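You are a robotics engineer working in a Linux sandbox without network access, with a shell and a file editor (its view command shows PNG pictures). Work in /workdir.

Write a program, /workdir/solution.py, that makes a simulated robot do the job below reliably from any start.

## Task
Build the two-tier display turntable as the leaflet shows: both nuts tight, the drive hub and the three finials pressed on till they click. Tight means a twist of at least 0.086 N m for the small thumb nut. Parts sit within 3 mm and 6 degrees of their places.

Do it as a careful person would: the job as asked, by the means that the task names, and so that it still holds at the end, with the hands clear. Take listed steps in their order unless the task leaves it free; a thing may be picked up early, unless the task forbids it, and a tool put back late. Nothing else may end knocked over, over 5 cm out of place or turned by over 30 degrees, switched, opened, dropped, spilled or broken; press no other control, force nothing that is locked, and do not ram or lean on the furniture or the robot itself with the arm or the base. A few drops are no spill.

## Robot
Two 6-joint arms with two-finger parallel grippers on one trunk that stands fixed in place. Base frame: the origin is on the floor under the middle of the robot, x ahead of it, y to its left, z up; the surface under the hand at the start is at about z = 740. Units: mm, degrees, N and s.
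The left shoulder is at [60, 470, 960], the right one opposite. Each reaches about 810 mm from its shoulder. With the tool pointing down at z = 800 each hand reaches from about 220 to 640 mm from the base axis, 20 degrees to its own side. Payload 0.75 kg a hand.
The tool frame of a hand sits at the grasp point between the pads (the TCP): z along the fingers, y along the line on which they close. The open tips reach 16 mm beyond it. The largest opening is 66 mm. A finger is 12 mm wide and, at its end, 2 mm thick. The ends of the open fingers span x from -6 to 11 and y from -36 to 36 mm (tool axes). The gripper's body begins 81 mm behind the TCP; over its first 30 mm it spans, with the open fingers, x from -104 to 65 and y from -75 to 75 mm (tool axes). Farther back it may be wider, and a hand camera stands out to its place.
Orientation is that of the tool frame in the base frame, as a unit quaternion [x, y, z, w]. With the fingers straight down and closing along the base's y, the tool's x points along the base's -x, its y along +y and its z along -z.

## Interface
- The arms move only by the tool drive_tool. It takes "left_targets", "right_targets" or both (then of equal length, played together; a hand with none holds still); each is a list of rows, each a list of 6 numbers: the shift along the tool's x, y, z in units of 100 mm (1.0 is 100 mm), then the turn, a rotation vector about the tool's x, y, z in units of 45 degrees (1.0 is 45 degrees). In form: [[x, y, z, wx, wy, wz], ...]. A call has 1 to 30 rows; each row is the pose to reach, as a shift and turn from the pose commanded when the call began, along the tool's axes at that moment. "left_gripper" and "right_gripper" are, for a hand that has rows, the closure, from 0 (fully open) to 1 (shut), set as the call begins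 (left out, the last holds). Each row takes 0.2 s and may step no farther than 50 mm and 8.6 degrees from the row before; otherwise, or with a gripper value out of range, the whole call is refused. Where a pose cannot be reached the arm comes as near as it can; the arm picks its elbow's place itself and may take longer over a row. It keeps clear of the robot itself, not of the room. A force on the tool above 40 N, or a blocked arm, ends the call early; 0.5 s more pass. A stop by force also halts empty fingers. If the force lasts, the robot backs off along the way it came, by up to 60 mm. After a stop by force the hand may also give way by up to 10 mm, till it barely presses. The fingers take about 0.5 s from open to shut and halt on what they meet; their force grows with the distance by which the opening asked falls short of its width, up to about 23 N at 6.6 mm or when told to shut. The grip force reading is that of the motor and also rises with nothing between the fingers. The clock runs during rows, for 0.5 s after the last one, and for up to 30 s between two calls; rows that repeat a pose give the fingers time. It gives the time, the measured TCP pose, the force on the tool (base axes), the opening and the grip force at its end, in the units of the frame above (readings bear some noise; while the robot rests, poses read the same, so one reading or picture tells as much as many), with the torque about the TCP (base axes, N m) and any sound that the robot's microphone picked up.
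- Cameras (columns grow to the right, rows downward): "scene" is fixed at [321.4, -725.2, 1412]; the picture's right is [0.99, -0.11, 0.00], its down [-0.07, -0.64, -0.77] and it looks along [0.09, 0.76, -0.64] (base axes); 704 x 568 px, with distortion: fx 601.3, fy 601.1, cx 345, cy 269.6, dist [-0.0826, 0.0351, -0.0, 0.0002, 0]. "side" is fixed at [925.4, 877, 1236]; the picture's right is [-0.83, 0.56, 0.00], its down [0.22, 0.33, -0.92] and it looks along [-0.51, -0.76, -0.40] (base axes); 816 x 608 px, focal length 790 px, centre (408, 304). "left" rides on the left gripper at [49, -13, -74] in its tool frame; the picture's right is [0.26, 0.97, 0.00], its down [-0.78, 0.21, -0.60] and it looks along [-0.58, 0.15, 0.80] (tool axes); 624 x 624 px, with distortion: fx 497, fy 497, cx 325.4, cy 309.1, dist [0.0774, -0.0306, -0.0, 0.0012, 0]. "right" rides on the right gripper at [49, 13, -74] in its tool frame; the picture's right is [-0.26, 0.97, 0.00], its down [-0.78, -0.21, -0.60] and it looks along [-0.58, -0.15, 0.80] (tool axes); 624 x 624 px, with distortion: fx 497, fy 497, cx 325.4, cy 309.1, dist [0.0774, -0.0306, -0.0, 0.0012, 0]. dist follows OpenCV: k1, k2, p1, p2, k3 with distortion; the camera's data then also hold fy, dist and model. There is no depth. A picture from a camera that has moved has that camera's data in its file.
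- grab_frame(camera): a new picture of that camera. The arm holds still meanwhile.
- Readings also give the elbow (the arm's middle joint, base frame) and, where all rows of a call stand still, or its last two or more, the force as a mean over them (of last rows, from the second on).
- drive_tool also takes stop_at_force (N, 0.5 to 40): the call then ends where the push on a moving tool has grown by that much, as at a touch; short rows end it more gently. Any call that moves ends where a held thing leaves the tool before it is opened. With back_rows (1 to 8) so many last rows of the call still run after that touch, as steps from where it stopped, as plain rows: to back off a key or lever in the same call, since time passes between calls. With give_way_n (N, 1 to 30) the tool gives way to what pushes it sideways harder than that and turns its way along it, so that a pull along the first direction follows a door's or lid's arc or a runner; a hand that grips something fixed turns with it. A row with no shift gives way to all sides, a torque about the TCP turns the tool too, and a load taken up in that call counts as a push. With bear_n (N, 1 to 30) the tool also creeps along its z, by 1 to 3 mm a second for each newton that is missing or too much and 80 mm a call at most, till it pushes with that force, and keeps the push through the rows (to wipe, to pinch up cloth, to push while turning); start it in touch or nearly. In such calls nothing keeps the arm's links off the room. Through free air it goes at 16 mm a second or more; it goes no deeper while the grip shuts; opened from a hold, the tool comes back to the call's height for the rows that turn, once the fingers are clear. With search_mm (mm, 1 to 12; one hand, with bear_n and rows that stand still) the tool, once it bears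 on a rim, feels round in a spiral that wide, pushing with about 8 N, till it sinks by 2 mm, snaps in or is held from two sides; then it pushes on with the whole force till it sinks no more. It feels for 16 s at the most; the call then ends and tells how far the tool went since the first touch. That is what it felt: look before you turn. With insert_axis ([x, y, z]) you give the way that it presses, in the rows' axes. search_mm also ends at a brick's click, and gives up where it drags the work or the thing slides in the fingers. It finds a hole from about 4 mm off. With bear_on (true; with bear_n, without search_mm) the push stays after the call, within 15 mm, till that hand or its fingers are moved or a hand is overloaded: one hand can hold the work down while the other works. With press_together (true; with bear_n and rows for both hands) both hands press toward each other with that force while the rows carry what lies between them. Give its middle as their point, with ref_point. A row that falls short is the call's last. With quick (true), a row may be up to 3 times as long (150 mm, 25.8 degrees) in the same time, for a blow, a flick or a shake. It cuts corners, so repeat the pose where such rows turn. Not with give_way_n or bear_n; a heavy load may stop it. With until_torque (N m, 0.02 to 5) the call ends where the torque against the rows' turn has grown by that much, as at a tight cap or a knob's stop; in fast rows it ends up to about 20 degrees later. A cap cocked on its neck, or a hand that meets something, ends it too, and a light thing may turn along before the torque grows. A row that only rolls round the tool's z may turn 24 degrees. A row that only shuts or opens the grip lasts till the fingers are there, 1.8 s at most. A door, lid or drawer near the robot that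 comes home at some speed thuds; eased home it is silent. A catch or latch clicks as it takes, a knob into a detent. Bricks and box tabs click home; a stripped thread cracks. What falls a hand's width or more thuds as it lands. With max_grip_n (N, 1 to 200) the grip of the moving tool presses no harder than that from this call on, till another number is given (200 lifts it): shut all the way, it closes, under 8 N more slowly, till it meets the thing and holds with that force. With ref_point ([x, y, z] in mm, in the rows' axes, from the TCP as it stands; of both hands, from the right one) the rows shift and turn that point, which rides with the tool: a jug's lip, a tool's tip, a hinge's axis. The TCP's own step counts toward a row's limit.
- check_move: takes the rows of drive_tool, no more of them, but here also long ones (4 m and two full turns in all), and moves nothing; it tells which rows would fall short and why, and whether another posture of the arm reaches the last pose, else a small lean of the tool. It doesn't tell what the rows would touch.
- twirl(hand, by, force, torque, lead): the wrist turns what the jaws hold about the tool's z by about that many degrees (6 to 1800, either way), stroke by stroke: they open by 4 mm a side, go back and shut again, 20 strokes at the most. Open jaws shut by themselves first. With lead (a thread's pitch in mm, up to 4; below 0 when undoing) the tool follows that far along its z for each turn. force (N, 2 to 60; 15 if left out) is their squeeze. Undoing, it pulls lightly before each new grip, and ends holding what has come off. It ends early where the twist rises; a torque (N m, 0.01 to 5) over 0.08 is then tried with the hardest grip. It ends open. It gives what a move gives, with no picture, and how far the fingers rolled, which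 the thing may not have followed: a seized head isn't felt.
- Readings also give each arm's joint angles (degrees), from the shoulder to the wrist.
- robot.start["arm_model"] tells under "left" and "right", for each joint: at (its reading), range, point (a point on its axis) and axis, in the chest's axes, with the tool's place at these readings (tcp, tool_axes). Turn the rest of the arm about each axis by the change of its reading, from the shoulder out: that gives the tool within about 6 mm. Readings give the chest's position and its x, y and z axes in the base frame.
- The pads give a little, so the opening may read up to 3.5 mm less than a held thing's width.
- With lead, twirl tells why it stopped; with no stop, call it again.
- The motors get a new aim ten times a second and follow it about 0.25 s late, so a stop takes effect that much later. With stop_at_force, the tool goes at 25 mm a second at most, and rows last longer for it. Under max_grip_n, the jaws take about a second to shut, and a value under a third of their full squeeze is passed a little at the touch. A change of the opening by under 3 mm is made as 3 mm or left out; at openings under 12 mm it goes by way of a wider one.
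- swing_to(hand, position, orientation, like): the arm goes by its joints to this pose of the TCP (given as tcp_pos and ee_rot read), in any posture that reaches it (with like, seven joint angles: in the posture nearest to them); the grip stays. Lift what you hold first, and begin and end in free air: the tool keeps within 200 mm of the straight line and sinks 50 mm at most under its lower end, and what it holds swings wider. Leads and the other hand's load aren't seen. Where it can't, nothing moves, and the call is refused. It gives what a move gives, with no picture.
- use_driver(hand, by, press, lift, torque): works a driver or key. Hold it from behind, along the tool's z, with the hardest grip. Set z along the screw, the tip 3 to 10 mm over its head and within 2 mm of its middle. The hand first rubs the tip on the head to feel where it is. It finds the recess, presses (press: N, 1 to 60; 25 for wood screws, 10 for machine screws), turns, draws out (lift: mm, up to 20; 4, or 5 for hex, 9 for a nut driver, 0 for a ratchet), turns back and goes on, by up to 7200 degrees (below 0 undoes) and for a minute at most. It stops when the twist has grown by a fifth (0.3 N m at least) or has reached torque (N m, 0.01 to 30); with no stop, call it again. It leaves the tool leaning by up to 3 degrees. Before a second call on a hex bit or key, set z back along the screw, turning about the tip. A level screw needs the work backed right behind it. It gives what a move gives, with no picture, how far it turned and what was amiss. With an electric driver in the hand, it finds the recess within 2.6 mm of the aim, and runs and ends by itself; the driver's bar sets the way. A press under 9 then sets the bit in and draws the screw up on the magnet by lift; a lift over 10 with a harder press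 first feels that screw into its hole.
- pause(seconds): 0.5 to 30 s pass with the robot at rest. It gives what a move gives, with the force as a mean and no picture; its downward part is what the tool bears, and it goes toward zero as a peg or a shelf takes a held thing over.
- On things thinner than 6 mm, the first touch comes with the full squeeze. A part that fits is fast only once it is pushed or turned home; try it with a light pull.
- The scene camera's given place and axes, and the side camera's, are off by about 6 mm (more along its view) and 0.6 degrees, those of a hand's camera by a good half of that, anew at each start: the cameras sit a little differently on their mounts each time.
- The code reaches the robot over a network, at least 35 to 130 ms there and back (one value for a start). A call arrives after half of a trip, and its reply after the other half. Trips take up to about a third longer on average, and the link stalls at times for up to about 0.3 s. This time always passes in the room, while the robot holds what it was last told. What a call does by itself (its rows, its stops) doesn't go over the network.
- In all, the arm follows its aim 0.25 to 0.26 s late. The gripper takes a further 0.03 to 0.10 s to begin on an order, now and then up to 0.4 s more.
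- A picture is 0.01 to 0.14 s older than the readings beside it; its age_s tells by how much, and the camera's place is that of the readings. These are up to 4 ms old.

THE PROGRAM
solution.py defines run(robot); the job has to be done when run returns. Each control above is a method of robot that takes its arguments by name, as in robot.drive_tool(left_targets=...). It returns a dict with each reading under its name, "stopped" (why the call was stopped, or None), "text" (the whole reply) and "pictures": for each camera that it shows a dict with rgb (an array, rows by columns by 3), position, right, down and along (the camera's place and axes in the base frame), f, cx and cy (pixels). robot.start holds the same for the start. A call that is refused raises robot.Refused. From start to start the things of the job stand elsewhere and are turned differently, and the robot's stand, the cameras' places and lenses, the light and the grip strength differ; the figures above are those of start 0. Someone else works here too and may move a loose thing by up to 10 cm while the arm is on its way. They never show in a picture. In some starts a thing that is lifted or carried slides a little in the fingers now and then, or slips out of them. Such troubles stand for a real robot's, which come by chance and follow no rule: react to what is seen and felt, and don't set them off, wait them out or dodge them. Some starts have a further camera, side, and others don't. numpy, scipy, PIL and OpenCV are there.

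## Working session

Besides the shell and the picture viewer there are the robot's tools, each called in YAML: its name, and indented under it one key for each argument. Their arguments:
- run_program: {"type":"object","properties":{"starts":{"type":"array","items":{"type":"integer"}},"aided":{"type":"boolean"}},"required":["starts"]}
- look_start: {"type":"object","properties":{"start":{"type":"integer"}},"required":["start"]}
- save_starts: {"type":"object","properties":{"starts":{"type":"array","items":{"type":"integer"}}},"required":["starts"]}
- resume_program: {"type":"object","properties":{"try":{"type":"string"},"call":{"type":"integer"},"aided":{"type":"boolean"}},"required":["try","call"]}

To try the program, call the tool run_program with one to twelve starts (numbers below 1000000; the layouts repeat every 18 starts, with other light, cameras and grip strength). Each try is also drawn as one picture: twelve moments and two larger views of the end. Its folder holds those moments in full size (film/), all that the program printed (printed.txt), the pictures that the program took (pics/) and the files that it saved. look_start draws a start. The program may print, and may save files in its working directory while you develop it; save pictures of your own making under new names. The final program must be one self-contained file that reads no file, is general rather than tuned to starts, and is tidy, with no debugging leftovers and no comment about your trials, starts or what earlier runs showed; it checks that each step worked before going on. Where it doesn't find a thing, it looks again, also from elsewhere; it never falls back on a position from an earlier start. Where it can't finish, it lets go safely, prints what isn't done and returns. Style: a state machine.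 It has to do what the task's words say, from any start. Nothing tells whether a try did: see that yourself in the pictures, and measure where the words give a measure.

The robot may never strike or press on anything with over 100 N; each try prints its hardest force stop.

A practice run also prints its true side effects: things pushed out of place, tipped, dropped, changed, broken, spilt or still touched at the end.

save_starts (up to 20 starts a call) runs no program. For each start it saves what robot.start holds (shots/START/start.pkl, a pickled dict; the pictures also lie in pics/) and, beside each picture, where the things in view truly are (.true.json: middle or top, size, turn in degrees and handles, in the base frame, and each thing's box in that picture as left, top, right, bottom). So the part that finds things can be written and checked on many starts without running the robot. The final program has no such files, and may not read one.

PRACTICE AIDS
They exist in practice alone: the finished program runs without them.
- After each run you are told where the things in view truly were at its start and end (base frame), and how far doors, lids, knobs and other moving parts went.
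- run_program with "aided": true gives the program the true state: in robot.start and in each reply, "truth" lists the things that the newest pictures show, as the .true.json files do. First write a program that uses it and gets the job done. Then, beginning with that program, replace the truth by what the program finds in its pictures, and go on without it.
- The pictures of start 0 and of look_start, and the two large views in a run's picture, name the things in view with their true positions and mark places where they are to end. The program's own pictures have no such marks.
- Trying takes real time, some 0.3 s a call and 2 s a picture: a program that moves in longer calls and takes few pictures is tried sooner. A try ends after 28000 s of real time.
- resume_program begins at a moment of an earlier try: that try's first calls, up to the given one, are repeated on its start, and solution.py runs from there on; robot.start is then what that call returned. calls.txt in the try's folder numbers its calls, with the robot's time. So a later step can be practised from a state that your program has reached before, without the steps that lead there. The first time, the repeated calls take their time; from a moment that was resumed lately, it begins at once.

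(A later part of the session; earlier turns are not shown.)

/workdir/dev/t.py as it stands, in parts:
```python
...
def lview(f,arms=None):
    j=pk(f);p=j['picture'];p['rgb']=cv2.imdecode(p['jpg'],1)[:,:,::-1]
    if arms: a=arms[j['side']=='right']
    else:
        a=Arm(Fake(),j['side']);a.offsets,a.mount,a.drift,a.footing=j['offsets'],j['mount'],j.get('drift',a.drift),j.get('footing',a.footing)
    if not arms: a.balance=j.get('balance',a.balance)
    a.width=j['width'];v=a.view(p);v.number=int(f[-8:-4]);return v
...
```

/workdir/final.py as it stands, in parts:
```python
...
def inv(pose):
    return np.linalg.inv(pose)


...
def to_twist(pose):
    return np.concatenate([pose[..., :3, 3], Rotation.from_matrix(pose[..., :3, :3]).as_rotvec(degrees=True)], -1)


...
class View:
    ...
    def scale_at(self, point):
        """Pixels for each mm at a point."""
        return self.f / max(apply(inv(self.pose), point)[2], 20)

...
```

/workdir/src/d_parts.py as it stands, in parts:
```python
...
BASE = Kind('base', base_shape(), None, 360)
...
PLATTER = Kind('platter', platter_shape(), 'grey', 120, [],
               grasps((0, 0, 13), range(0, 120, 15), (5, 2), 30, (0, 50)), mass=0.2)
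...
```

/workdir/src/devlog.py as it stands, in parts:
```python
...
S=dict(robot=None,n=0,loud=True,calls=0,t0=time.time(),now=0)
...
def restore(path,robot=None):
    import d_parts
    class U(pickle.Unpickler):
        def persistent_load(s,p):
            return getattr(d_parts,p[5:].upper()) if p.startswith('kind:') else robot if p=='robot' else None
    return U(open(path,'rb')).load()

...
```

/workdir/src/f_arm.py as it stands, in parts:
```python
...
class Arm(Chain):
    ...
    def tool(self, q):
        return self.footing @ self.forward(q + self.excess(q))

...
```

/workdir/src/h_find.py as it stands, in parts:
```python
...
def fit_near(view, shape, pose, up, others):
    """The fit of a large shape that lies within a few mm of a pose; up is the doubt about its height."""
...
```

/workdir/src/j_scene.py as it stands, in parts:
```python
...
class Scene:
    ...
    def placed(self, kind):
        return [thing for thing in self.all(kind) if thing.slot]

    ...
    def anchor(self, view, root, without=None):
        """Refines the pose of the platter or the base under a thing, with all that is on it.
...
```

```bash
cd /workdir && export OMP_NUM_THREADS=1 && cat > dev/y6.py <<'E'
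from t import *
exec([l for l in open('dev/y3.py') if l.startswith('T=')][0])
for d in sorted(glob.glob('runs/06[23]*')):
    devlog.S['loud']=False
    sc=devlog.restore(sorted(glob.glob(d+'/ck/*.pkl'))[-1]).scene;p=sc.placed(PLATTER)[0]
    v=lview(sorted(glob.glob(d+'/views/*.pkl'))[-1])
    base=sc.placed(BASE)[0]
    others = [thing.body for thing in sc.things if thing.slot and thing is not base]
    fit = fit_near(v, BASE.shape, base.pose, 1.0, others)
    a=sc.anchor(v,p)
    print(d[-3:],round(fit.score,2),fit.count,to_twist(inv(base.pose)@fit.pose).round(1),a,round(v.scale_at(p.centre),2), (v.tool[:3,3]-p.centre).round())
E
python dev/y6.py; sed -n 150,240p src/j_scene.py; grep -n "def look_around" -A32 src/l_work.py; grep -n "def drag" -B3 -A25 src/f_arm.py
```

```text
124 0.97 8 [ 0.3 -0.  -0.  -0.  -0.  -0. ] True 2.68 [-37.   5. 118.]
125 0.96 44 [-0.   0.2 -0.   0.   0.   0.2] True 2.42 [ 50.   7. 129.]
126 0.97 109 [ 0.4  1.  -0.4 -0.  -0.   0.1] True 1.89 [ 14.  72. 165.]
127 0.92 141 [ 0.3  0.2 -0.3 -0.1 -0.   0.1] True 1.92 [-89.   3. 146.]
128 0.96 10 [ 0.7  0.  -0.  -0.  -0.  -0. ] True 2.78 [-30.   3. 121.]
129 0.97 27 [ 0.1  0.7 -0.   0.   0.  -0.1] True 2.6 [ 45.  16. 122.]
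130 0.83 139 [0.3 0.2 0.4 0.  0.1 0. ] True 1.92 [-80.  43. 146.]
131 0.96 112 [-0.1  0.3  0.2  0.   0.   0.1] True 1.89 [-70.  14. 159.]
132 0.95 91 [ 0.1 -0.2  0.1 -0.   0.  -0.5] True 1.9 [-68.  34. 159.]
133 0.98 8 [-0.2  0.   0.   0.   0.   0. ] True 2.68 [-35.   8. 122.]
134 0.96 109 [-0.4  0.1 -0.8 -0.  -0.1 -0.3] True 1.9 [-76.  -5. 160.]
135 0.0 0 [ 0.  0.  0. -0.  0. -0.] True 2.67 [ 36.  13. 123.]
136 0.93 46 [ 0.4  0.2 -0.  -0.  -0.  -0.2] True 2.4 [-31. -57. 119.]
137 0.97 110 [-0.3 -0.  -0.2  0.  -0.   0.2] True 1.89 [-71.  14. 166.]
138 0.92 130 [-0.6  0.4  0.5 -0.   0.1  0.5] True 2.13 [-61. -59. 119.]
139 0.93 145 [ 0.4  0.  -0.2 -0.   0.  -0.1] True 2.09 [  3.  85. 116.]
                self.add(kind, fit.pose, not (usual and on_mat))
            elif fit.score > 0.26:
                faint.append((fit.score, kind, fit.pose))
        return faint

    def study(self, views, thing):
        """Works out anew, from close views, which small part a thing is and how it lies; tells whether one shows."""
        self.things.remove(thing)
        colour, options = thing.kind.colour, []
        others = [other.body for other in self.things
                  if norm(other.centre - thing.centre) < other.kind.shape.radius + 90]
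        point = triangulate(views, colour, apply(thing.pose, thing.kind.shape.painted), self.coloured(colour))
        guesses = [(kind, fit.pose) for kind, view in product(self.wanted(colour), views)
                   for fit in identify(view, kind, lambda z: point, others)]
        guesses.append((thing.kind, thing.pose))
        for kind, pose in guesses + [(kind, pose @ PILLAR_UPENDED) for kind, pose in guesses if kind is PILLAR]:
            for tilt, weight in ((0.7, 1), (15, 0.85)):
                fit = confirm(views, kind, confirm(views, kind, pose, others, tilt).pose, others, reach=0)
                if fit.score > kind.faint and not self.taken(kind, fit.pose):
                    options.append((fit.rank * weight * (0.8 if kind in SEATS else 1), kind, fit.pose))
        log('study', thing.kind.name, thing.centre.round(), point.round(), [(k.name, round(float(r), 2), round(angle_between(p[:3, 2], UP))) for r, k, p in sorted(options, key=lambda o: -o[0])[:6]])  # dev
        if options:
            self.add(*max(options, key=lambda option: option[0])[1:])
            for view in views: show(view, [self.things[-1].body] + others, f'study{view.number}')  # dev
        return bool(options)

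    def relocate(self, view, thing):
        """Refines the pose of a loose part from a close view; tells whether it shows there."""
        fixture = self.fixture_of(thing)
        _, inside, kind = SEATS[thing.kind] if fixture else (None, np.eye(4), thing.kind)
        pose, others = (fixture or thing).pose, self.around(view, thing.centre, kind.shape.radius + 8, [thing, fixture])
        if kind in (PLATTER, TIER):
            fit = fit_large(view, kind, pose, 30, others)
        else:
            for seen in (view, view.shrunk(1.6 / view.scale_at(thing.centre))):
                fits = [refine(seen, kind, pose, reach, others, 8 if kind is MOTOR else 1.5) for reach in (0, 2, 7)]
                fit = max(fits, key=lambda fit: fit.score)
                if fit.score > kind.faint:
                    break
        show(view, [(kind.shape, fit.pose)] + others, f'relocate {kind.name} {fit.score:.2f}')  # dev
        log('relocate', kind.name, round(fit.score, 2), fit.count, to_twist(inv(pose) @ kind.nearest(fit.pose, pose)))  # dev
        if fit.score < kind.faint * (0.6 if kind.miss(fit.pose, pose)[0] < 1.5 else 1):
            return False
        thing.pose = thing.kind.nearest(fit.pose @ inside, thing.pose)
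        if fixture:
            fixture.pose = fit.pose
        return True

    def stack(self, root, without):
        """A thing with all that is fast on it as one shape, and the bodies that may hide it."""
        members = [thing for thing in self.things
                   if thing is root or thing.fast and thing.rests_on(root) and thing is not without]
        others = [thing.body for thing in self.things
                  if thing not in members and (thing.slot or thing is without or thing.kind in (PLATTER, TIER))]
        return Group([(thing.kind.shape, inv(root.pose) @ thing.pose) for thing in members]), others

    def anchor(self, view, root, without=None):
        """Refines the pose of the platter or the base under a thing, with all that is on it.

        Tells whether it shows where it should; None if too little of it is in view.
        """
        while root and root.slot and root.kind not in (BASE, PLATTER):
            root = root.slot.parent
        if root is None:
            return None
        group, others = self.stack(root, without)
        small = view.shrunk(2.2 / view.scale_at((without or root).centre))
        prior = root.slot.pose @ flattened(inv(root.slot.pose) @ root.pose) if root.slot else root.pose
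        best = fit_near(small, group, prior, 1.0 if root.slot else 0.2, others)
        if root.kind is PLATTER:
            yaw = best_yaw(view, group, best.pose, others, 16)
            if yaw:
                self.move(root, best.pose @ rz(yaw))
                best = fit_near(small, group, root.pose, 1.0, self.stack(root, without)[1])
        elif best.score < 0.45:
            best = max(best, find_moved(small, group, prior, others), key=lambda fit: fit.score)
        show(view, [(group, best.pose)] + others, f'anchor {best.score:.2f}')  # dev
        log('anchor', root.kind.name, round(best.score, 2), best.count, to_twist(inv(prior) @ best.pose))  # dev
        if best.score < 0.4 or best.count < 40:
            return None if best.count < 40 else False
        if root.kind is BASE and norm((best.pose - root.pose)[:2, 3]) > 3:
            change = flattened(best.pose) @ inv(flattened(root.pose))
            for thing in self.things:
                if not thing.slot and thing is not without:
                    thing.pose = change @ thing.pose
            self.ground = Ground(change @ self.ground.base)
        self.move(root, best.pose)
        return True

    def play(self, view, platter):
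        """How the platter is shifted and turned from its home, as a twist; None unless it and the base show."""
62:    def look_around(self, point, distance, count):
63-        """Views of a point from different sides."""
64-        arm, heights, sides = self.nearer_arm(point), self.scene.heights(), []
65-        for reach in (distance, 1.3 * distance, 1.7 * distance):
66-            poses = viewpoints(arm, point, reach, heights)
67-            while len(poses) > 5 and len(sides) < count:
68-                axes = poses[:, :3, :3] @ arm.mount[:3, 2]
69-                cost = np.abs(slant(arm, poses) - 33) + 0.1 * np.abs(arm.joints(poses) - arm.q).max(1)
70-                best = (cost + sum(np.maximum(250 * (axes @ side) - 170, 0) for side in sides)).argmin()
71-                sides.append(axes[best])
72-                self.travel(arm, poses[best], FULL_OPENING)
73-                yield arm.look()
74-
75-    def search_rounds(self, hint):
76-        """Series of views in which to look for missing parts: near a point first, then all over the table."""
77-        if hint is not None:
78-            ring = [self.scene.ground.within(hint + [*polar(85, angle), 0], 40) for angle in range(45, 360, 90)]
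79-            yield self.look_around(self.scene.ground.within(hint, 40) + 10 * UP, 230, 3)
80-            yield (view for point in ring for view in self.look_around(point, 250, 1))
81-        for columns, rows, distance in ((2, 5, 320), (3, 6, 250)):
82-            for arm in sorted(self.arms, key=lambda arm: arm is not self.active):
83-                yield self.sweep_area(arm, columns, rows, distance)
84-
85-    def circle_landmarks(self, arm, landmarks):
86-        """Views of some landmarks from postures that differ as much as can be."""
87-        heights = self.scene.heights()
88-        options = [(pose, thing, far) for thing in landmarks for far in (190, 250, 320, 400)
89-                   for pose in viewpoints(arm, thing.centre, far, heights) if slant(arm, pose) < 58]
90-        joints = arm.joints(np.array([pose for pose, _, _ in options]))
91-        worth = np.array([(1 if thing.kind is BASE else 0.6) * 250 / max(far, 250) for _, thing, far in options])
92-        worth *= (0.5 + 0.5 * ramp(joints[:, 2], 35, 55)) * (np.abs(joints[:, 5]) < 120)
93-        chosen = [int(worth.argmax())]
94-        while len(chosen) < 8:
250-            log('   press', push, np.round(self.error(target, point, -UP), 1), np.round(self.reply[self.side + '_contact_force']), (apply(self.pose, point) - apply(target, point))[:2].round(1), way[:2])  # dev
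251-        return self.has_heard(*SNAPS)
252-
253:    def drag(self, target, point):
254-        """Eases a held thing over to a target on the same level, with a pull and a twist that stay small."""
255-        pivot, pull = shift(*apply(target, point)), np.zeros(3)
256-        for _ in range(16):
257-            offset = -apply(inv(pivot) @ self.pose, point) * [1, 1, 0]
258-            turn = heading((target @ inv(self.pose))[:, 0])
259-            log('   drag', offset.round(2), round(turn, 2), pull.round(1), self.reply[self.side + '_contact_force'], self.reply[self.side + '_wrist_torque'], round(apply(inv(pivot) @ self.pose, point)[2], 2))  # dev
260-            if norm(offset) < 0.4 and abs(turn) < 0.4 or norm(pull) > 5:
261-                break
262-            self.step(pivot @ rz(np.clip(turn, -0.4, 0.4) - turn) @ inv(pivot) @ target, False, pull)
263-            pull += 0.3 * offset
264-
265-    def roll(self, angle):
266-        """Turns the last joint alone to an angle, counted clockwise about the tool's z."""
267-        self.set_aim(np.r_[(self.q - self.lag(self.q, 0))[:5], angle * self.sign])
268-
269-    def twist(self, angle, torque):
270-        """Turns the last joint by an angle; tells whether the torque against it reached that much on the way."""
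271-        rows = [[0, 0, 0, 0, 0, a / 45] for a in np.linspace(0, angle, min(30, abs(angle) // 4) + 1)[1:]]
272-        self.relax()
273-        try:
274-            self.take(self.robot.drive_tool(**{self.side + '_targets': rows}, until_torque=torque),
275-                      self.aim + [0, 0, 0, 0, 0, angle * self.sign])
276-        except Stopped as stop:
277-            if 'torque' not in str(stop):
278-                raise
```

```bash
cd /workdir && export OMP_NUM_THREADS=1 && python dev/build.py /workdir/solution.py && cp solution.py bak/solution_067.py && rm -rf bak/src_067 && cp -r src bak/src_067 && wc solution.py && grep -n "dev\b\|log(\|show(\|open(" solution.py; diff bak/solution_062.py solution.py; python -c "import solution"
```

```text
unused: []
undefined: []
2870 lines
  2870  17182 142820 solution.py
1072,1073c1072,1073
<     def step(self, pose, free=True, push=0.0):
<         """A short and exact move, with a downward push. In free air it also shows how the joints lag."""
---
>     def step(self, pose, free=True, force=0 * UP):
>         """A short and exact move that pushes with a force. In free air it also shows how the joints lag."""
1076c1076
<         if way[1] * self.way[1] < 0 and not push:
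---
>         if way[1] * self.way[1] < 0 and not force.any():
1078c1078
<         self.set_aim(q - self.lag(q, np.where(way != 0, way, 0.5 * self.way)) + self.deflection(q, -push * UP))
---
>         self.set_aim(q - self.lag(q, np.where(way != 0, way, 0.5 * self.way)) + self.deflection(q, force))
1141c1141
<             self.step(shift(*((length - ahead) * along)) @ target, False, -push * along[2])
---
>             self.step(shift(*((length - ahead) * along)) @ target, False, push * along * UP)
1160a1161,1171
>     def drag(self, target, point):
>         """Eases a held thing over to a target on the same level, with a pull and a twist that stay small."""
>         pivot, pull = shift(*apply(target, point)), np.zeros(3)
>         for _ in range(16):
>             offset = -apply(inv(pivot) @ self.pose, point) * [1, 1, 0]
>             turn = heading((target @ inv(self.pose))[:, 0])
>             if norm(offset) < 0.4 and abs(turn) < 0.4 or norm(pull) > 5:
>                 break
>             self.step(pivot @ rz(np.clip(turn, -0.4, 0.4) - turn) @ inv(pivot) @ target, False, pull)
>             pull += 0.3 * offset
> 
1228a1240,1245
>     def home(self):
>         """Where a placed thing would be if nothing under it had any play."""
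>         parent = self.slot.parent
>         return self.kind.nearest(parent.home @ self.slot.offset, self.pose) if parent else self.pose
> 
>     @property
1976a1994,2003
>     def play(self, view, platter):
>         """How the platter is shifted and turned from its home, as a twist; None unless it and the base show."""
>         base = self.placed(BASE)[0]
>         others = [thing.body for thing in self.things if thing.slot and thing is not base]
>         fit = fit_near(view, BASE.shape, base.pose, 1.0, others)
>         if fit.score < 0.4 or fit.count < 40:
>             return None
>         self.move(base, fit.pose)
>         return to_twist(flattened(inv(platter.home) @ platter.pose)) if self.anchor(view, platter) else None
> 
2364a2392,2393
> # How far the pillars may stand from their places, as wanted and at most, and where the tier is held to mend that.
> CENTRED, TOLERANCE, KNOB = 2.2, 3.0, 9 * UP
2381a2411
>         self.play, self.stray, self.centrings = np.eye(4), 0.0, 0
2466c2496
<         return self.finish
---
>         return self.measure
2761a2792,2820
>     def measure(self):
>         """Measures from several sides how far the platter, with all on it, has strayed in its play on the hub."""
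>         platter = self.scene.placed(PLATTER)[0]
>         twists = [self.scene.play(view, platter) for view in self.look_around(platter.centre + 30 * UP, 240, 3)]
>         twists = [twist for twist in twists if twist is not None]
>         if not twists:
>             self.fruitless, self.unsure = self.fruitless + PATIENCE // 3, True
>             return self.choose
>         self.play = to_pose(np.median(twists, axis=0))
>         self.stray = max(norm((self.play @ slot.offset - slot.offset)[:3, 3]) for slot in platter.slots)
>         print(f'Measured from the base, the pillars stand up to {self.stray:.1f} mm from their places.')
>         return self.centre if self.stray > CENTRED and self.centrings < 3 else self.finish
> 
>     def centre(self):
>         """Takes the turntable by the knob of its tier and eases it back to the middle of its play."""
>         platter, tier = self.scene.placed(PLATTER) + self.scene.placed(TIER)
>         self.centrings, self.unsure = self.centrings + 1, True
>         arm, tool = stance(self.arms, apply(tier.pose, KNOB), TIP, [-60, 0, 60], 44, self.scene.heights(tier))
>         self.travel(arm, tool @ shift(z=-HOVER), 44)
>         if self.scene.anchor(arm.look(), platter):
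>             tool = shift(*(apply(tier.pose, KNOB) - apply(tool, TIP))) @ tool
>             arm.approach(tool, TIP, tool[:3, 2], (HOVER - 10, 16), 0.7)
>             arm.creep(tool, TIP, tool[:3, 2], 5)
>             arm.jaws(0)
>             arm.drag(platter.pose @ inv(platter.pose @ self.play) @ arm.pose, TIP)
>             arm.relax()
>             arm.jaws(44)
>         return self.withdraw
> 
2771,2772c2830,2834
<         if move is None or move.held is None:
<             return self.drop_grasp if move else self.withdraw
---
>         if move is None:
>             arm.jaws(arm.width + 10)
>             return self.withdraw
>         if move.held is None:
>             return self.drop_grasp
2794c2856,2858
<         if not any(left.values()):
---
>         if self.stray > TOLERANCE:
>             print('Not done: the platter is not centred.')
>         elif not any(left.values()):
```

run_program:
  starts: [148,149,150,151,152,153,154,155]

```text
start 148: the program ran to its end; ended at 1470 s after 1119 calls; force stops 0; side effects: none; picture: runs/067_start148/film.png
truly, at the start (base frame, mm): green gear motor middle [540.0, 64.0, 767.0], turned -90.0 degrees; roller bracket middle [584.0, 257.0, 766.0], turned -67.0 degrees; orange roller middle [315.0, 85.0, 762.0], turned 177.0 degrees; roller bracket middle [410.0, 432.0, 766.0], turned -56.0 degrees; orange roller middle [315.0, 27.0, 762.0], turned 177.0 degrees; roller bracket middle [277.0, 342.0, 766.0], turned 90.0 degrees; orange roller middle [315.0, -31.0, 762.0], turned 177.0 degrees; roller bracket middle [327.0, 648.0, 766.0], turned -173.0 degrees; orange roller middle [315.0, -89.0, 762.0], turned 177.0 degrees; black platter middle [471.0, 609.0, 766.0], turned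 10.0 degrees; pillar middle [455.0, 90.0, 788.0], turned -90.0 degrees; pillar middle [455.0, 40.0, 788.0], turned -90.0 degrees; pillar middle [455.0, -10.0, 788.0], turned -90.0 degrees; white upper tier middle [545.0, -70.0, 771.0], turned -90.0 degrees; small thumb nut middle [408.0, 88.0, 755.0], turned -23.0 degrees; small thumb nut middle [356.0, -70.0, 755.0], turned 6.0 degrees
truly, at the end (base frame, mm): green gear motor middle [440.0, 215.0, 779.0], turned -90.0 degrees; roller bracket middle [489.0, 288.0, 778.0], turned -135.0 degrees; orange roller middle [392.0, 287.0, 791.0], turned -146.0 degrees; roller bracket middle [489.0, 192.0, 778.0], turned -45.0 degrees; orange roller middle [489.0, 288.0, 791.0], turned -45.0 degrees; roller bracket middle [392.0, 288.0, 778.0], turned 135.0 degrees; orange roller middle [392.0, 191.0, 791.0], turned -43.0 degrees; roller bracket middle [393.0, 192.0, 778.0], turned 45.0 degrees; orange roller middle [489.0, 191.0, 791.0], turned 52.0 degrees; black platter middle [441.0, 240.0, 813.0], turned -1.0 degrees; pillar middle [396.0, 215.0, 848.0], turned -76.0 degrees; pillar middle [442.0, 292.0, 848.0], turned -77.0 degrees; pillar middle [486.0, 214.0, 848.0], turned -73.0 degrees; white upper tier middle [441.0, 240.0, 883.0], turned -1.0 degrees; small thumb nut middle [469.0, 226.0, 787.0], turned -31.0 degrees; small thumb nut middle [412.0, 226.0, 787.0], turned 62.0 degrees
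Measured from the base, the pillars stand up to 1.4 mm from their places.
Done: all parts are in place, both nuts withstood 0.092 N m, and 4 parts clicked.

start 149: the program ran to its end; ended at 1687 s after 1326 calls; force stops 0; side effects: none; picture: runs/067_start149/film.png
truly, at the start (base frame, mm): green gear motor middle [658.0, 217.0, 767.0], turned -109.0 degrees; roller bracket middle [362.0, 123.0, 766.0], turned -180.0 degrees; orange roller middle [365.0, 35.0, 762.0], turned -176.0 degrees; roller bracket middle [361.0, 581.0, 766.0], turned 108.0 degrees; orange roller middle [365.0, -23.0, 762.0], turned -176.0 degrees; roller bracket middle [442.0, 311.0, 766.0], turned -23.0 degrees; orange roller middle [365.0, -81.0, 762.0], turned -176.0 degrees; roller bracket middle [326.0, 432.0, 766.0], turned 150.0 degrees; orange roller middle [365.0, -139.0, 762.0], turned -176.0 degrees; black platter middle [562.0, 517.0, 768.0], turned 34.0 degrees; pillar middle [505.0, 40.0, 788.0], turned -90.0 degrees; pillar middle [505.0, -10.0, 788.0], turned -90.0 degrees; pillar middle [505.0, -60.0, 788.0], turned -90.0 degrees; white upper tier middle [595.0, -120.0, 771.0], turned -90.0 degrees; small thumb nut middle [343.0, 184.0, 755.0], turned 15.0 degrees; small thumb nut middle [358.0, -176.0, 755.0], turned 52.0 degrees
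truly, at the end (base frame, mm): green gear motor middle [490.0, 165.0, 779.0], turned -90.0 degrees; roller bracket middle [538.0, 238.0, 778.0], turned -135.0 degrees; orange roller middle [441.0, 142.0, 791.0], turned 133.0 degrees; roller bracket middle [442.0, 142.0, 778.0], turned 45.0 degrees; orange roller middle [539.0, 238.0, 791.0], turned -45.0 degrees; roller bracket middle [442.0, 239.0, 778.0], turned -45.0 degrees; orange roller middle [538.0, 142.0, 791.0], turned -135.0 degrees; roller bracket middle [538.0, 142.0, 778.0], turned -45.0 degrees; orange roller middle [442.0, 238.0, 791.0], turned 45.0 degrees; black platter middle [490.0, 189.0, 813.0], turned 1.0 degrees; pillar middle [536.0, 164.0, 848.0], turned -72.0 degrees; pillar middle [489.0, 241.0, 848.0], turned -74.0 degrees; pillar middle [446.0, 162.0, 848.0], turned 136.0 degrees; white upper tier middle [490.0, 189.0, 883.0], turned 1.0 degrees; small thumb nut middle [519.0, 176.0, 787.0], turned 33.0 degrees; small thumb nut middle [461.0, 176.0, 787.0], turned 130.0 degrees
Measured from the base, the pillars stand up to 1.9 mm from their places.
Done: all parts are in place, both nuts withstood 0.092 N m, and 4 parts clicked.

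start 150: the program ran to its end; ended at 1622 s after 1203 calls; force stops 0; side effects: none; picture: runs/067_start150/film.png
truly, at the start (base frame, mm): green gear motor middle [590.0, -36.0, 767.0], turned -90.0 degrees; roller bracket middle [420.0, 281.0, 766.0], turned 178.0 degrees; orange roller middle [365.0, -15.0, 762.0], turned 133.0 degrees; roller bracket middle [321.0, 337.0, 766.0], turned 75.0 degrees; orange roller middle [365.0, -73.0, 762.0], turned 133.0 degrees; roller bracket middle [336.0, 260.0, 766.0], turned -61.0 degrees; orange roller middle [365.0, -131.0, 762.0], turned 133.0 degrees; roller bracket middle [308.0, 476.0, 766.0], turned 116.0 degrees; orange roller middle [365.0, -189.0, 762.0], turned 133.0 degrees; black platter middle [503.0, 403.0, 771.0], turned 95.0 degrees; pillar middle [505.0, -10.0, 788.0], turned -90.0 degrees; pillar middle [505.0, -60.0, 788.0], turned -90.0 degrees; pillar middle [505.0, -110.0, 788.0], turned -90.0 degrees; white upper tier middle [595.0, -170.0, 771.0], turned -90.0 degrees; small thumb nut middle [466.0, -117.0, 755.0], turned -65.0 degrees; small thumb nut middle [285.0, -49.0, 755.0], turned 65.0 degrees
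truly, at the end (base frame, mm): green gear motor middle [489.0, 115.0, 779.0], turned -90.0 degrees; roller bracket middle [538.0, 92.0, 778.0], turned 135.0 degrees; orange roller middle [442.0, 188.0, 791.0], turned -135.0 degrees; roller bracket middle [538.0, 188.0, 778.0], turned 45.0 degrees; orange roller middle [539.0, 189.0, 791.0], turned -45.0 degrees; roller bracket middle [441.0, 93.0, 778.0], turned -135.0 degrees; orange roller middle [538.0, 91.0, 791.0], turned -135.0 degrees; roller bracket middle [441.0, 188.0, 778.0], turned 135.0 degrees; orange roller middle [442.0, 93.0, 791.0], turned -46.0 degrees; black platter middle [490.0, 140.0, 813.0], turned 118.0 degrees; pillar middle [534.0, 113.0, 848.0], turned -94.0 degrees; pillar middle [492.0, 192.0, 848.0], turned -90.0 degrees; pillar middle [445.0, 115.0, 848.0], turned -136.0 degrees; white upper tier middle [490.0, 140.0, 883.0], turned -1.0 degrees; small thumb nut middle [460.0, 126.0, 787.0], turned -44.0 degrees; small thumb nut middle [518.0, 126.0, 787.0], turned 19.0 degrees
Measured from the base, the pillars stand up to 3.1 mm from their places.
Measured from the base, the pillars stand up to 2.2 mm from their places.
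Done: all parts are in place, both nuts withstood 0.092 N m, and 4 parts clicked.

start 151: the program ran to its end; ended at 1461 s after 1162 calls; force stops 0; side effects: none; picture: runs/067_start151/film.png
truly, at the start (base frame, mm): green gear motor middle [639.0, 219.0, 767.0], turned -77.0 degrees; roller bracket middle [313.0, 508.0, 766.0], turned -49.0 degrees; orange roller middle [365.0, 35.0, 762.0], turned -173.0 degrees; roller bracket middle [455.0, 351.0, 766.0], turned 131.0 degrees; orange roller middle [365.0, -23.0, 762.0], turned -173.0 degrees; roller bracket middle [296.0, 290.0, 766.0], turned 72.0 degrees; orange roller middle [365.0, -81.0, 762.0], turned -173.0 degrees; roller bracket middle [578.0, 333.0, 766.0], turned -92.0 degrees; orange roller middle [365.0, -139.0, 762.0], turned -173.0 degrees; black platter middle [551.0, 515.0, 768.0], turned -157.0 degrees; pillar middle [505.0, 40.0, 788.0], turned -90.0 degrees; pillar middle [505.0, -10.0, 788.0], turned -90.0 degrees; pillar middle [505.0, -60.0, 788.0], turned -90.0 degrees; white upper tier middle [595.0, -120.0, 771.0], turned -90.0 degrees; small thumb nut middle [310.0, 15.0, 755.0], turned -73.0 degrees; small thumb nut middle [434.0, 39.0, 755.0], turned 31.0 degrees
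truly, at the end (base frame, mm): green gear motor middle [490.0, 165.0, 779.0], turned -90.0 degrees; roller bracket middle [442.0, 238.0, 778.0], turned -45.0 degrees; orange roller middle [441.0, 141.0, 791.0], turned 134.0 degrees; roller bracket middle [538.0, 238.0, 778.0], turned 45.0 degrees; orange roller middle [539.0, 238.0, 791.0], turned -45.0 degrees; roller bracket middle [538.0, 142.0, 778.0], turned 135.0 degrees; orange roller middle [442.0, 238.0, 791.0], turned -135.0 degrees; roller bracket middle [442.0, 142.0, 778.0], turned -135.0 degrees; orange roller middle [538.0, 141.0, 791.0], turned -135.0 degrees; black platter middle [490.0, 189.0, 813.0], turned 119.0 degrees; pillar middle [445.0, 164.0, 848.0], turned -81.0 degrees; pillar middle [491.0, 241.0, 848.0], turned -77.0 degrees; pillar middle [535.0, 162.0, 848.0], turned -63.0 degrees; white upper tier middle [490.0, 189.0, 883.0], turned -1.0 degrees; small thumb nut middle [519.0, 176.0, 787.0], turned -34.0 degrees; small thumb nut middle [461.0, 176.0, 787.0], turned 40.0 degrees
Measured from the base, the pillars stand up to 1.1 mm from their places.
Done: all parts are in place, both nuts withstood 0.092 N m, and 4 parts clicked.

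start 152: the program ran to its end; ended at 1361 s after 1051 calls; force stops 0; side effects: none; picture: runs/067_start152/film.png
truly, at the start (base frame, mm): green gear motor middle [590.0, 114.0, 767.0], turned -90.0 degrees; roller bracket middle [619.0, 384.0, 766.0], turned 107.0 degrees; orange roller middle [365.0, 135.0, 762.0], turned -170.0 degrees; roller bracket middle [364.0, 335.0, 766.0], turned 81.0 degrees; orange roller middle [365.0, 77.0, 762.0], turned -170.0 degrees; roller bracket middle [372.0, 516.0, 766.0], turned -170.0 degrees; orange roller middle [365.0, 19.0, 762.0], turned -170.0 degrees; roller bracket middle [352.0, 573.0, 766.0], turned -54.0 degrees; orange roller middle [365.0, -39.0, 762.0], turned -170.0 degrees; black platter middle [499.0, 676.0, 765.0], turned 98.0 degrees; pillar middle [505.0, 140.0, 788.0], turned -90.0 degrees; pillar middle [505.0, 90.0, 788.0], turned -90.0 degrees; pillar middle [505.0, 40.0, 788.0], turned -90.0 degrees; white upper tier middle [595.0, -20.0, 771.0], turned -90.0 degrees; small thumb nut middle [297.0, 305.0, 755.0], turned -16.0 degrees; small thumb nut middle [366.0, 178.0, 755.0], turned -127.0 degrees
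truly, at the end (base frame, mm): green gear motor middle [490.0, 265.0, 779.0], turned -90.0 degrees; roller bracket middle [441.0, 242.0, 778.0], turned 44.0 degrees; orange roller middle [442.0, 338.0, 791.0], turned -136.0 degrees; roller bracket middle [442.0, 338.0, 778.0], turned 135.0 degrees; orange roller middle [442.0, 242.0, 791.0], turned -45.0 degrees; roller bracket middle [538.0, 338.0, 778.0], turned -135.0 degrees; orange roller middle [538.0, 338.0, 791.0], turned -45.0 degrees; roller bracket middle [537.0, 242.0, 778.0], turned -45.0 degrees; orange roller middle [537.0, 242.0, 791.0], turned -136.0 degrees; black platter middle [490.0, 291.0, 813.0], turned -2.0 degrees; pillar middle [492.0, 343.0, 848.0], turned -62.0 degrees; pillar middle [534.0, 263.0, 848.0], turned -76.0 degrees; pillar middle [444.0, 267.0, 848.0], turned -79.0 degrees; white upper tier middle [490.0, 291.0, 883.0], turned -2.0 degrees; small thumb nut middle [518.0, 276.0, 787.0], turned -7.0 degrees; small thumb nut middle [461.0, 276.0, 787.0], turned -129.0 degrees
Measured from the base, the pillars stand up to 2.1 mm from their places.
Done: all parts are in place, both nuts withstood 0.092 N m, and 4 parts clicked.

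start 153: the program ran to its end; ended at 2182 s after 1427 calls; force stops 0; side effects: none; picture: runs/067_start153/film.png
truly, at the start (base frame, mm): green gear motor middle [571.0, -34.0, 767.0], turned -166.0 degrees; roller bracket middle [339.0, 443.0, 766.0], turned -4.0 degrees; orange roller middle [365.0, -15.0, 762.0], turned 166.0 degrees; roller bracket middle [627.0, 282.0, 766.0], turned 150.0 degrees; orange roller middle [365.0, -73.0, 762.0], turned 166.0 degrees; roller bracket middle [324.0, 488.0, 766.0], turned 87.0 degrees; orange roller middle [365.0, -131.0, 762.0], turned 166.0 degrees; roller bracket middle [306.0, 384.0, 766.0], turned -95.0 degrees; orange roller middle [365.0, -189.0, 762.0], turned 166.0 degrees; black platter middle [519.0, 467.0, 768.0], turned -92.0 degrees; pillar middle [505.0, -10.0, 788.0], turned -90.0 degrees; pillar middle [505.0, -60.0, 788.0], turned -90.0 degrees; pillar middle [505.0, -110.0, 788.0], turned -90.0 degrees; white upper tier middle [595.0, -170.0, 771.0], turned -90.0 degrees; small thumb nut middle [320.0, -224.0, 755.0], turned -101.0 degrees; small thumb nut middle [481.0, -221.0, 755.0], turned 21.0 degrees
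truly, at the end (base frame, mm): green gear motor middle [490.0, 115.0, 779.0], turned -90.0 degrees; roller bracket middle [538.0, 188.0, 778.0], turned 45.0 degrees; orange roller middle [538.0, 188.0, 791.0], turned 87.0 degrees; roller bracket middle [537.0, 26.0, 764.0], turned -20.0 degrees; orange roller middle [443.0, 188.0, 791.0], turned 129.0 degrees; roller bracket middle [442.0, 189.0, 778.0], turned 135.0 degrees; orange roller middle [527.0, 0.0, 760.0], turned 51.0 degrees; roller bracket middle [442.0, 92.0, 778.0], turned -135.0 degrees; orange roller middle [443.0, 92.0, 791.0], turned 135.0 degrees; black platter middle [643.0, 23.0, 766.0], turned 138.0 degrees; pillar middle [528.0, 120.0, 806.0], turned -87.0 degrees; pillar middle [376.0, 25.0, 757.0], turned -167.0 degrees; pillar middle [505.0, 22.0, 762.0], turned 139.0 degrees; white upper tier middle [595.0, -170.0, 771.0], turned -90.0 degrees; small thumb nut middle [461.0, 126.0, 787.0], turned 65.0 degrees; small thumb nut middle [519.0, 126.0, 787.0], turned 43.0 degrees
Not done: 3 of 3 pillar parts are not in place and fast.
Not done: 1 of 1 tier parts are not in place and fast.
Not done: 3 of 3 finial parts are not in place and fast.

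start 154: the program ran to its end; ended at 2099 s after 1528 calls; force stops 0; side effects: none; picture: runs/067_start154/film.png
truly, at the start (base frame, mm): green gear motor middle [618.0, -157.0, 767.0], turned -173.0 degrees; roller bracket middle [367.0, 336.0, 766.0], turned 125.0 degrees; orange roller middle [365.0, -165.0, 762.0], turned 173.0 degrees; roller bracket middle [479.0, 364.0, 766.0], turned 119.0 degrees; orange roller middle [365.0, -223.0, 762.0], turned 173.0 degrees; roller bracket middle [551.0, 118.0, 766.0], turned 107.0 degrees; orange roller middle [365.0, -281.0, 762.0], turned 173.0 degrees; roller bracket middle [410.0, 390.0, 766.0], turned -123.0 degrees; orange roller middle [365.0, -339.0, 762.0], turned 173.0 degrees; black platter middle [530.0, 235.0, 771.0], turned -90.0 degrees; pillar middle [505.0, -160.0, 788.0], turned -90.0 degrees; pillar middle [505.0, -210.0, 788.0], turned -90.0 degrees; pillar middle [505.0, -260.0, 788.0], turned -90.0 degrees; white upper tier middle [595.0, -320.0, 771.0], turned -90.0 degrees; small thumb nut middle [367.0, -12.0, 755.0], turned -119.0 degrees; small thumb nut middle [611.0, -59.0, 755.0], turned 69.0 degrees
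truly, at the end (base frame, mm): green gear motor middle [488.0, -36.0, 779.0], turned -90.0 degrees; roller bracket middle [536.0, -59.0, 778.0], turned -46.0 degrees; orange roller middle [441.0, -58.0, 791.0], turned -48.0 degrees; roller bracket middle [537.0, 37.0, 778.0], turned 45.0 degrees; orange roller middle [537.0, -59.0, 791.0], turned 54.0 degrees; roller bracket middle [440.0, -58.0, 778.0], turned 45.0 degrees; orange roller middle [440.0, 39.0, 791.0], turned 42.0 degrees; roller bracket middle [440.0, 38.0, 778.0], turned 135.0 degrees; orange roller middle [537.0, 38.0, 791.0], turned -47.0 degrees; black platter middle [488.0, -11.0, 813.0], turned -121.0 degrees; pillar middle [489.0, 41.0, 848.0], turned -89.0 degrees; pillar middle [533.0, -38.0, 848.0], turned -75.0 degrees; pillar middle [443.0, -37.0, 848.0], turned -76.0 degrees; white upper tier middle [488.0, -12.0, 883.0], turned -1.0 degrees; small thumb nut middle [459.0, -24.0, 787.0], turned -128.0 degrees; small thumb nut middle [517.0, -25.0, 787.0], turned 39.0 degrees
grip was cut short: stopped (right hand): the held thing left the tool; the commanded pose is now the measured one
Measured from the base, the pillars stand up to 1.1 mm from their places.
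Done: all parts are in place, both nuts withstood 0.092 N m, and 4 parts clicked.

start 155: the program ran to its end; ended at 1481 s after 1102 calls; force stops 0; side effects: none; picture: runs/067_start155/film.png
truly, at the start (base frame, mm): green gear motor middle [443.0, -176.0, 767.0], turned 128.0 degrees; roller bracket middle [495.0, 315.0, 766.0], turned -16.0 degrees; orange roller middle [365.0, 35.0, 762.0], turned 92.0 degrees; roller bracket middle [298.0, 567.0, 766.0], turned -35.0 degrees; orange roller middle [365.0, -23.0, 762.0], turned 92.0 degrees; roller bracket middle [368.0, 293.0, 766.0], turned -16.0 degrees; orange roller middle [365.0, -81.0, 762.0], turned 92.0 degrees; roller bracket middle [421.0, 345.0, 766.0], turned -161.0 degrees; orange roller middle [365.0, -139.0, 762.0], turned 92.0 degrees; black platter middle [519.0, 541.0, 767.0], turned 151.0 degrees; pillar middle [505.0, 40.0, 788.0], turned -90.0 degrees; pillar middle [505.0, -10.0, 788.0], turned -90.0 degrees; pillar middle [505.0, -60.0, 788.0], turned -90.0 degrees; white upper tier middle [595.0, -120.0, 771.0], turned -90.0 degrees; small thumb nut middle [289.0, -130.0, 755.0], turned -171.0 degrees; small thumb nut middle [447.0, 14.0, 755.0], turned -96.0 degrees
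truly, at the end (base frame, mm): green gear motor middle [489.0, 166.0, 779.0], turned -90.0 degrees; roller bracket middle [538.0, 239.0, 778.0], turned 45.0 degrees; orange roller middle [538.0, 239.0, 791.0], turned -43.0 degrees; roller bracket middle [442.0, 143.0, 778.0], turned -135.0 degrees; orange roller middle [441.0, 143.0, 791.0], turned -43.0 degrees; roller bracket middle [538.0, 143.0, 778.0], turned -45.0 degrees; orange roller middle [539.0, 142.0, 791.0], turned -141.0 degrees; roller bracket middle [442.0, 239.0, 778.0], turned 135.0 degrees; orange roller middle [442.0, 239.0, 791.0], turned -137.0 degrees; black platter middle [490.0, 191.0, 813.0], turned 120.0 degrees; pillar middle [445.0, 166.0, 848.0], turned -88.0 degrees; pillar middle [536.0, 165.0, 848.0], turned -61.0 degrees; pillar middle [491.0, 243.0, 848.0], turned -93.0 degrees; white upper tier middle [491.0, 191.0, 883.0], turned 0.0 degrees; small thumb nut middle [518.0, 177.0, 787.0], turned 118.0 degrees; small thumb nut middle [461.0, 177.0, 787.0], turned 179.0 degrees
Measured from the base, the pillars stand up to 1.2 mm from their places.
Done: all parts are in place, both nuts withstood 0.092 N m, and 4 parts clicked.
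```

View /workdir/runs/067_start153/film.png

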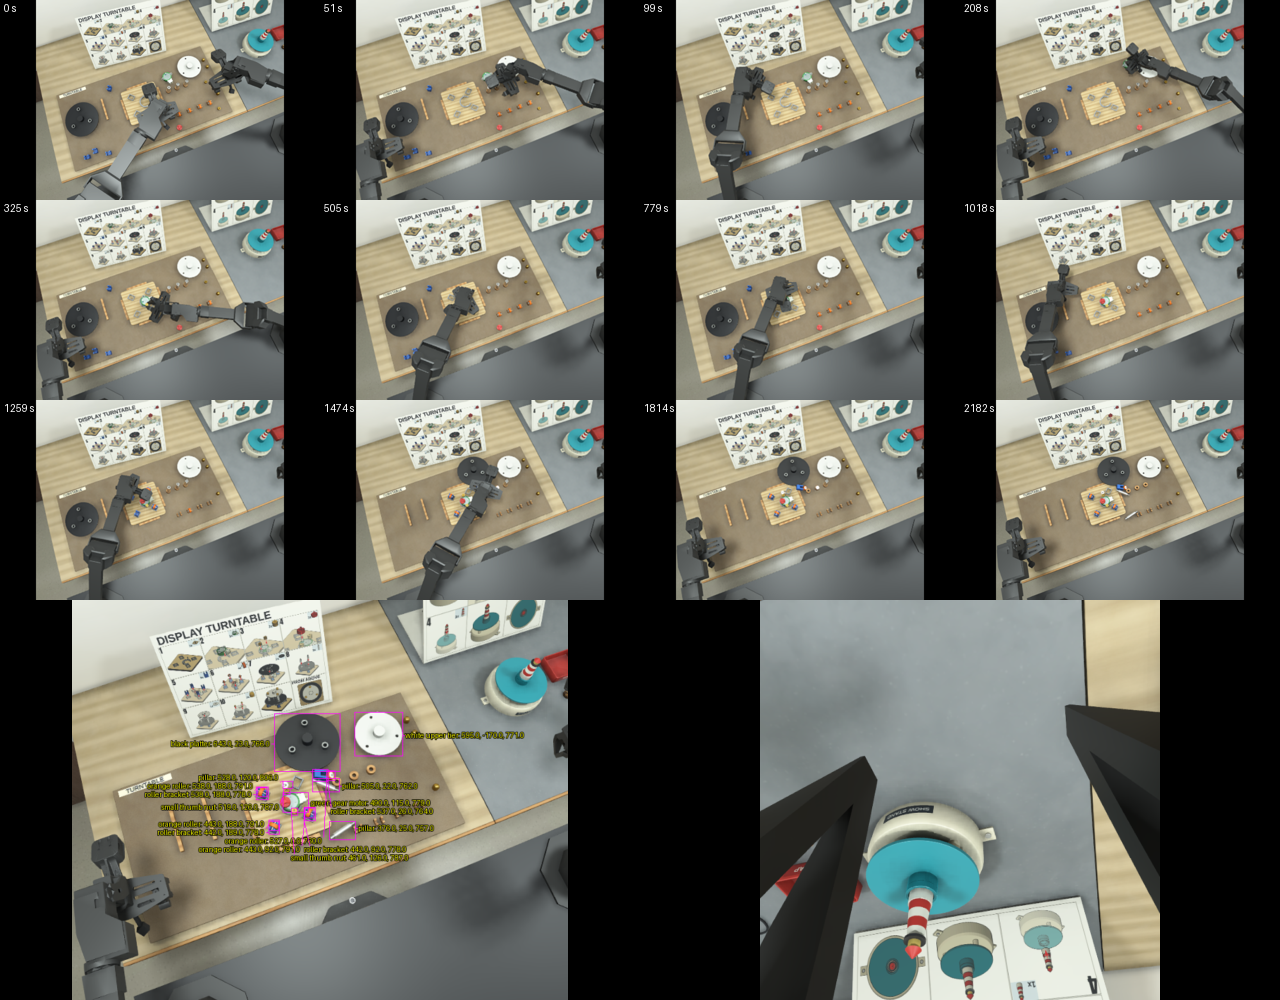

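```bash
cd /workdir; ls runs/067_start153; cat runs/067_start153/printed.txt; ls runs/067_start153/pics | grep png | wc -l; ls runs/067_start153/pics | grep png | tail -130 | tr '\n' ' '; head -5 runs/067_start153/calls.txt; grep -v "drive_tool\|grab_frame" runs/067_start153/calls.txt | head; grep -n -i "thud\|click\|pop\|stop" runs/067_start153/calls.txt | cut -c1-200 | tail -30
```

```text
calls.txt
film
film.png
pics
printed.txt
solution.py
Not done: 3 of 3 pillar parts are not in place and fast.
Not done: 1 of 1 tier parts are not in place and fast.
Not done: 3 of 3 finial parts are not in place and fast.
290
1390_left.png 1392_left.png 1395_left.png 1398_left.png 1400_left.png 1403_left.png 1405_left.png 1407_left.png 1410_left.png 1412_left.png 1414_left.png 1416_left.png 1418_left.png 1420_left.png 1422_left.png 1424_left.png 1426_left.png 1428_left.png 1430_left.png 1433_right.png 1435_right.png 1437_right.png 1439_right.png 1441_right.png 1443_right.png 1445_right.png 1450_left.png 1455_left.png 1468_left.png 146_left.png 1472_left.png 1484_left.png 1486_left.png 1488_left.png 1490_left.png 149_left.png 169_left.png 173_left.png 189_left.png 193_right.png 200_right.png 211_right.png 216_right.png 228_right.png 232_right.png 246_right.png 250_right.png 263_right.png 267_right.png 279_right.png 282_right.png 293_right.png 296_right.png 308_right.png 311_right.png 326_right.png 332_left.png 360_left.png 384_left.png 415_left.png 446_left.png 450_right.png 453_right.png 461_right.png 466_right.png 478_left.png 482_left.png 490_left.png 493_left.png 502_left.png 506_left.png 522_left.png 525_left.png 545_left.png 571_left.png 602_left.png 634_left.png 636_left.png 638_left.png 640_left.png 644_left.png 653_left.png 656_left.png 674_left.png 676_left.png 681_left.png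 691_left.png 694_left.png 705_left.png 707_left.png 710_left.png 719_left.png 722_left.png 735_left.png 739_left.png 743_left.png 752_left.png 755_left.png 765_left.png 767_left.png 771_left.png 780_left.png 783_left.png 800_left.png 802_left.png 806_left.png 819_left.png 822_left.png 840_left.png 843_right.png 846_right.png 861_right.png 864_right.png 879_right.png 883_left.png 886_left.png 900_left.png 903_left.png 928_left.png 930_left.png 933_left.png 947_left.png 950_left.png 970_left.png 972_left.png 975_left.png 977_left.png 981_left.png 990_left.png 993_left.png 1 0.8 s swing_to
2 4.1 s drive_tool
3 5.0 s swing_to
4 8.0 s drive_tool
5 10.3 s drive_tool
1 0.8 s swing_to
3 5.0 s swing_to
68 162.9 s swing_to
73 198.7 s swing_to
74 199.5 s swing_to
75 200.4 s swing_to
76 201.3 s swing_to
77 202.1 s swing_to
78 203.0 s swing_to
79 203.8 s swing_to
```

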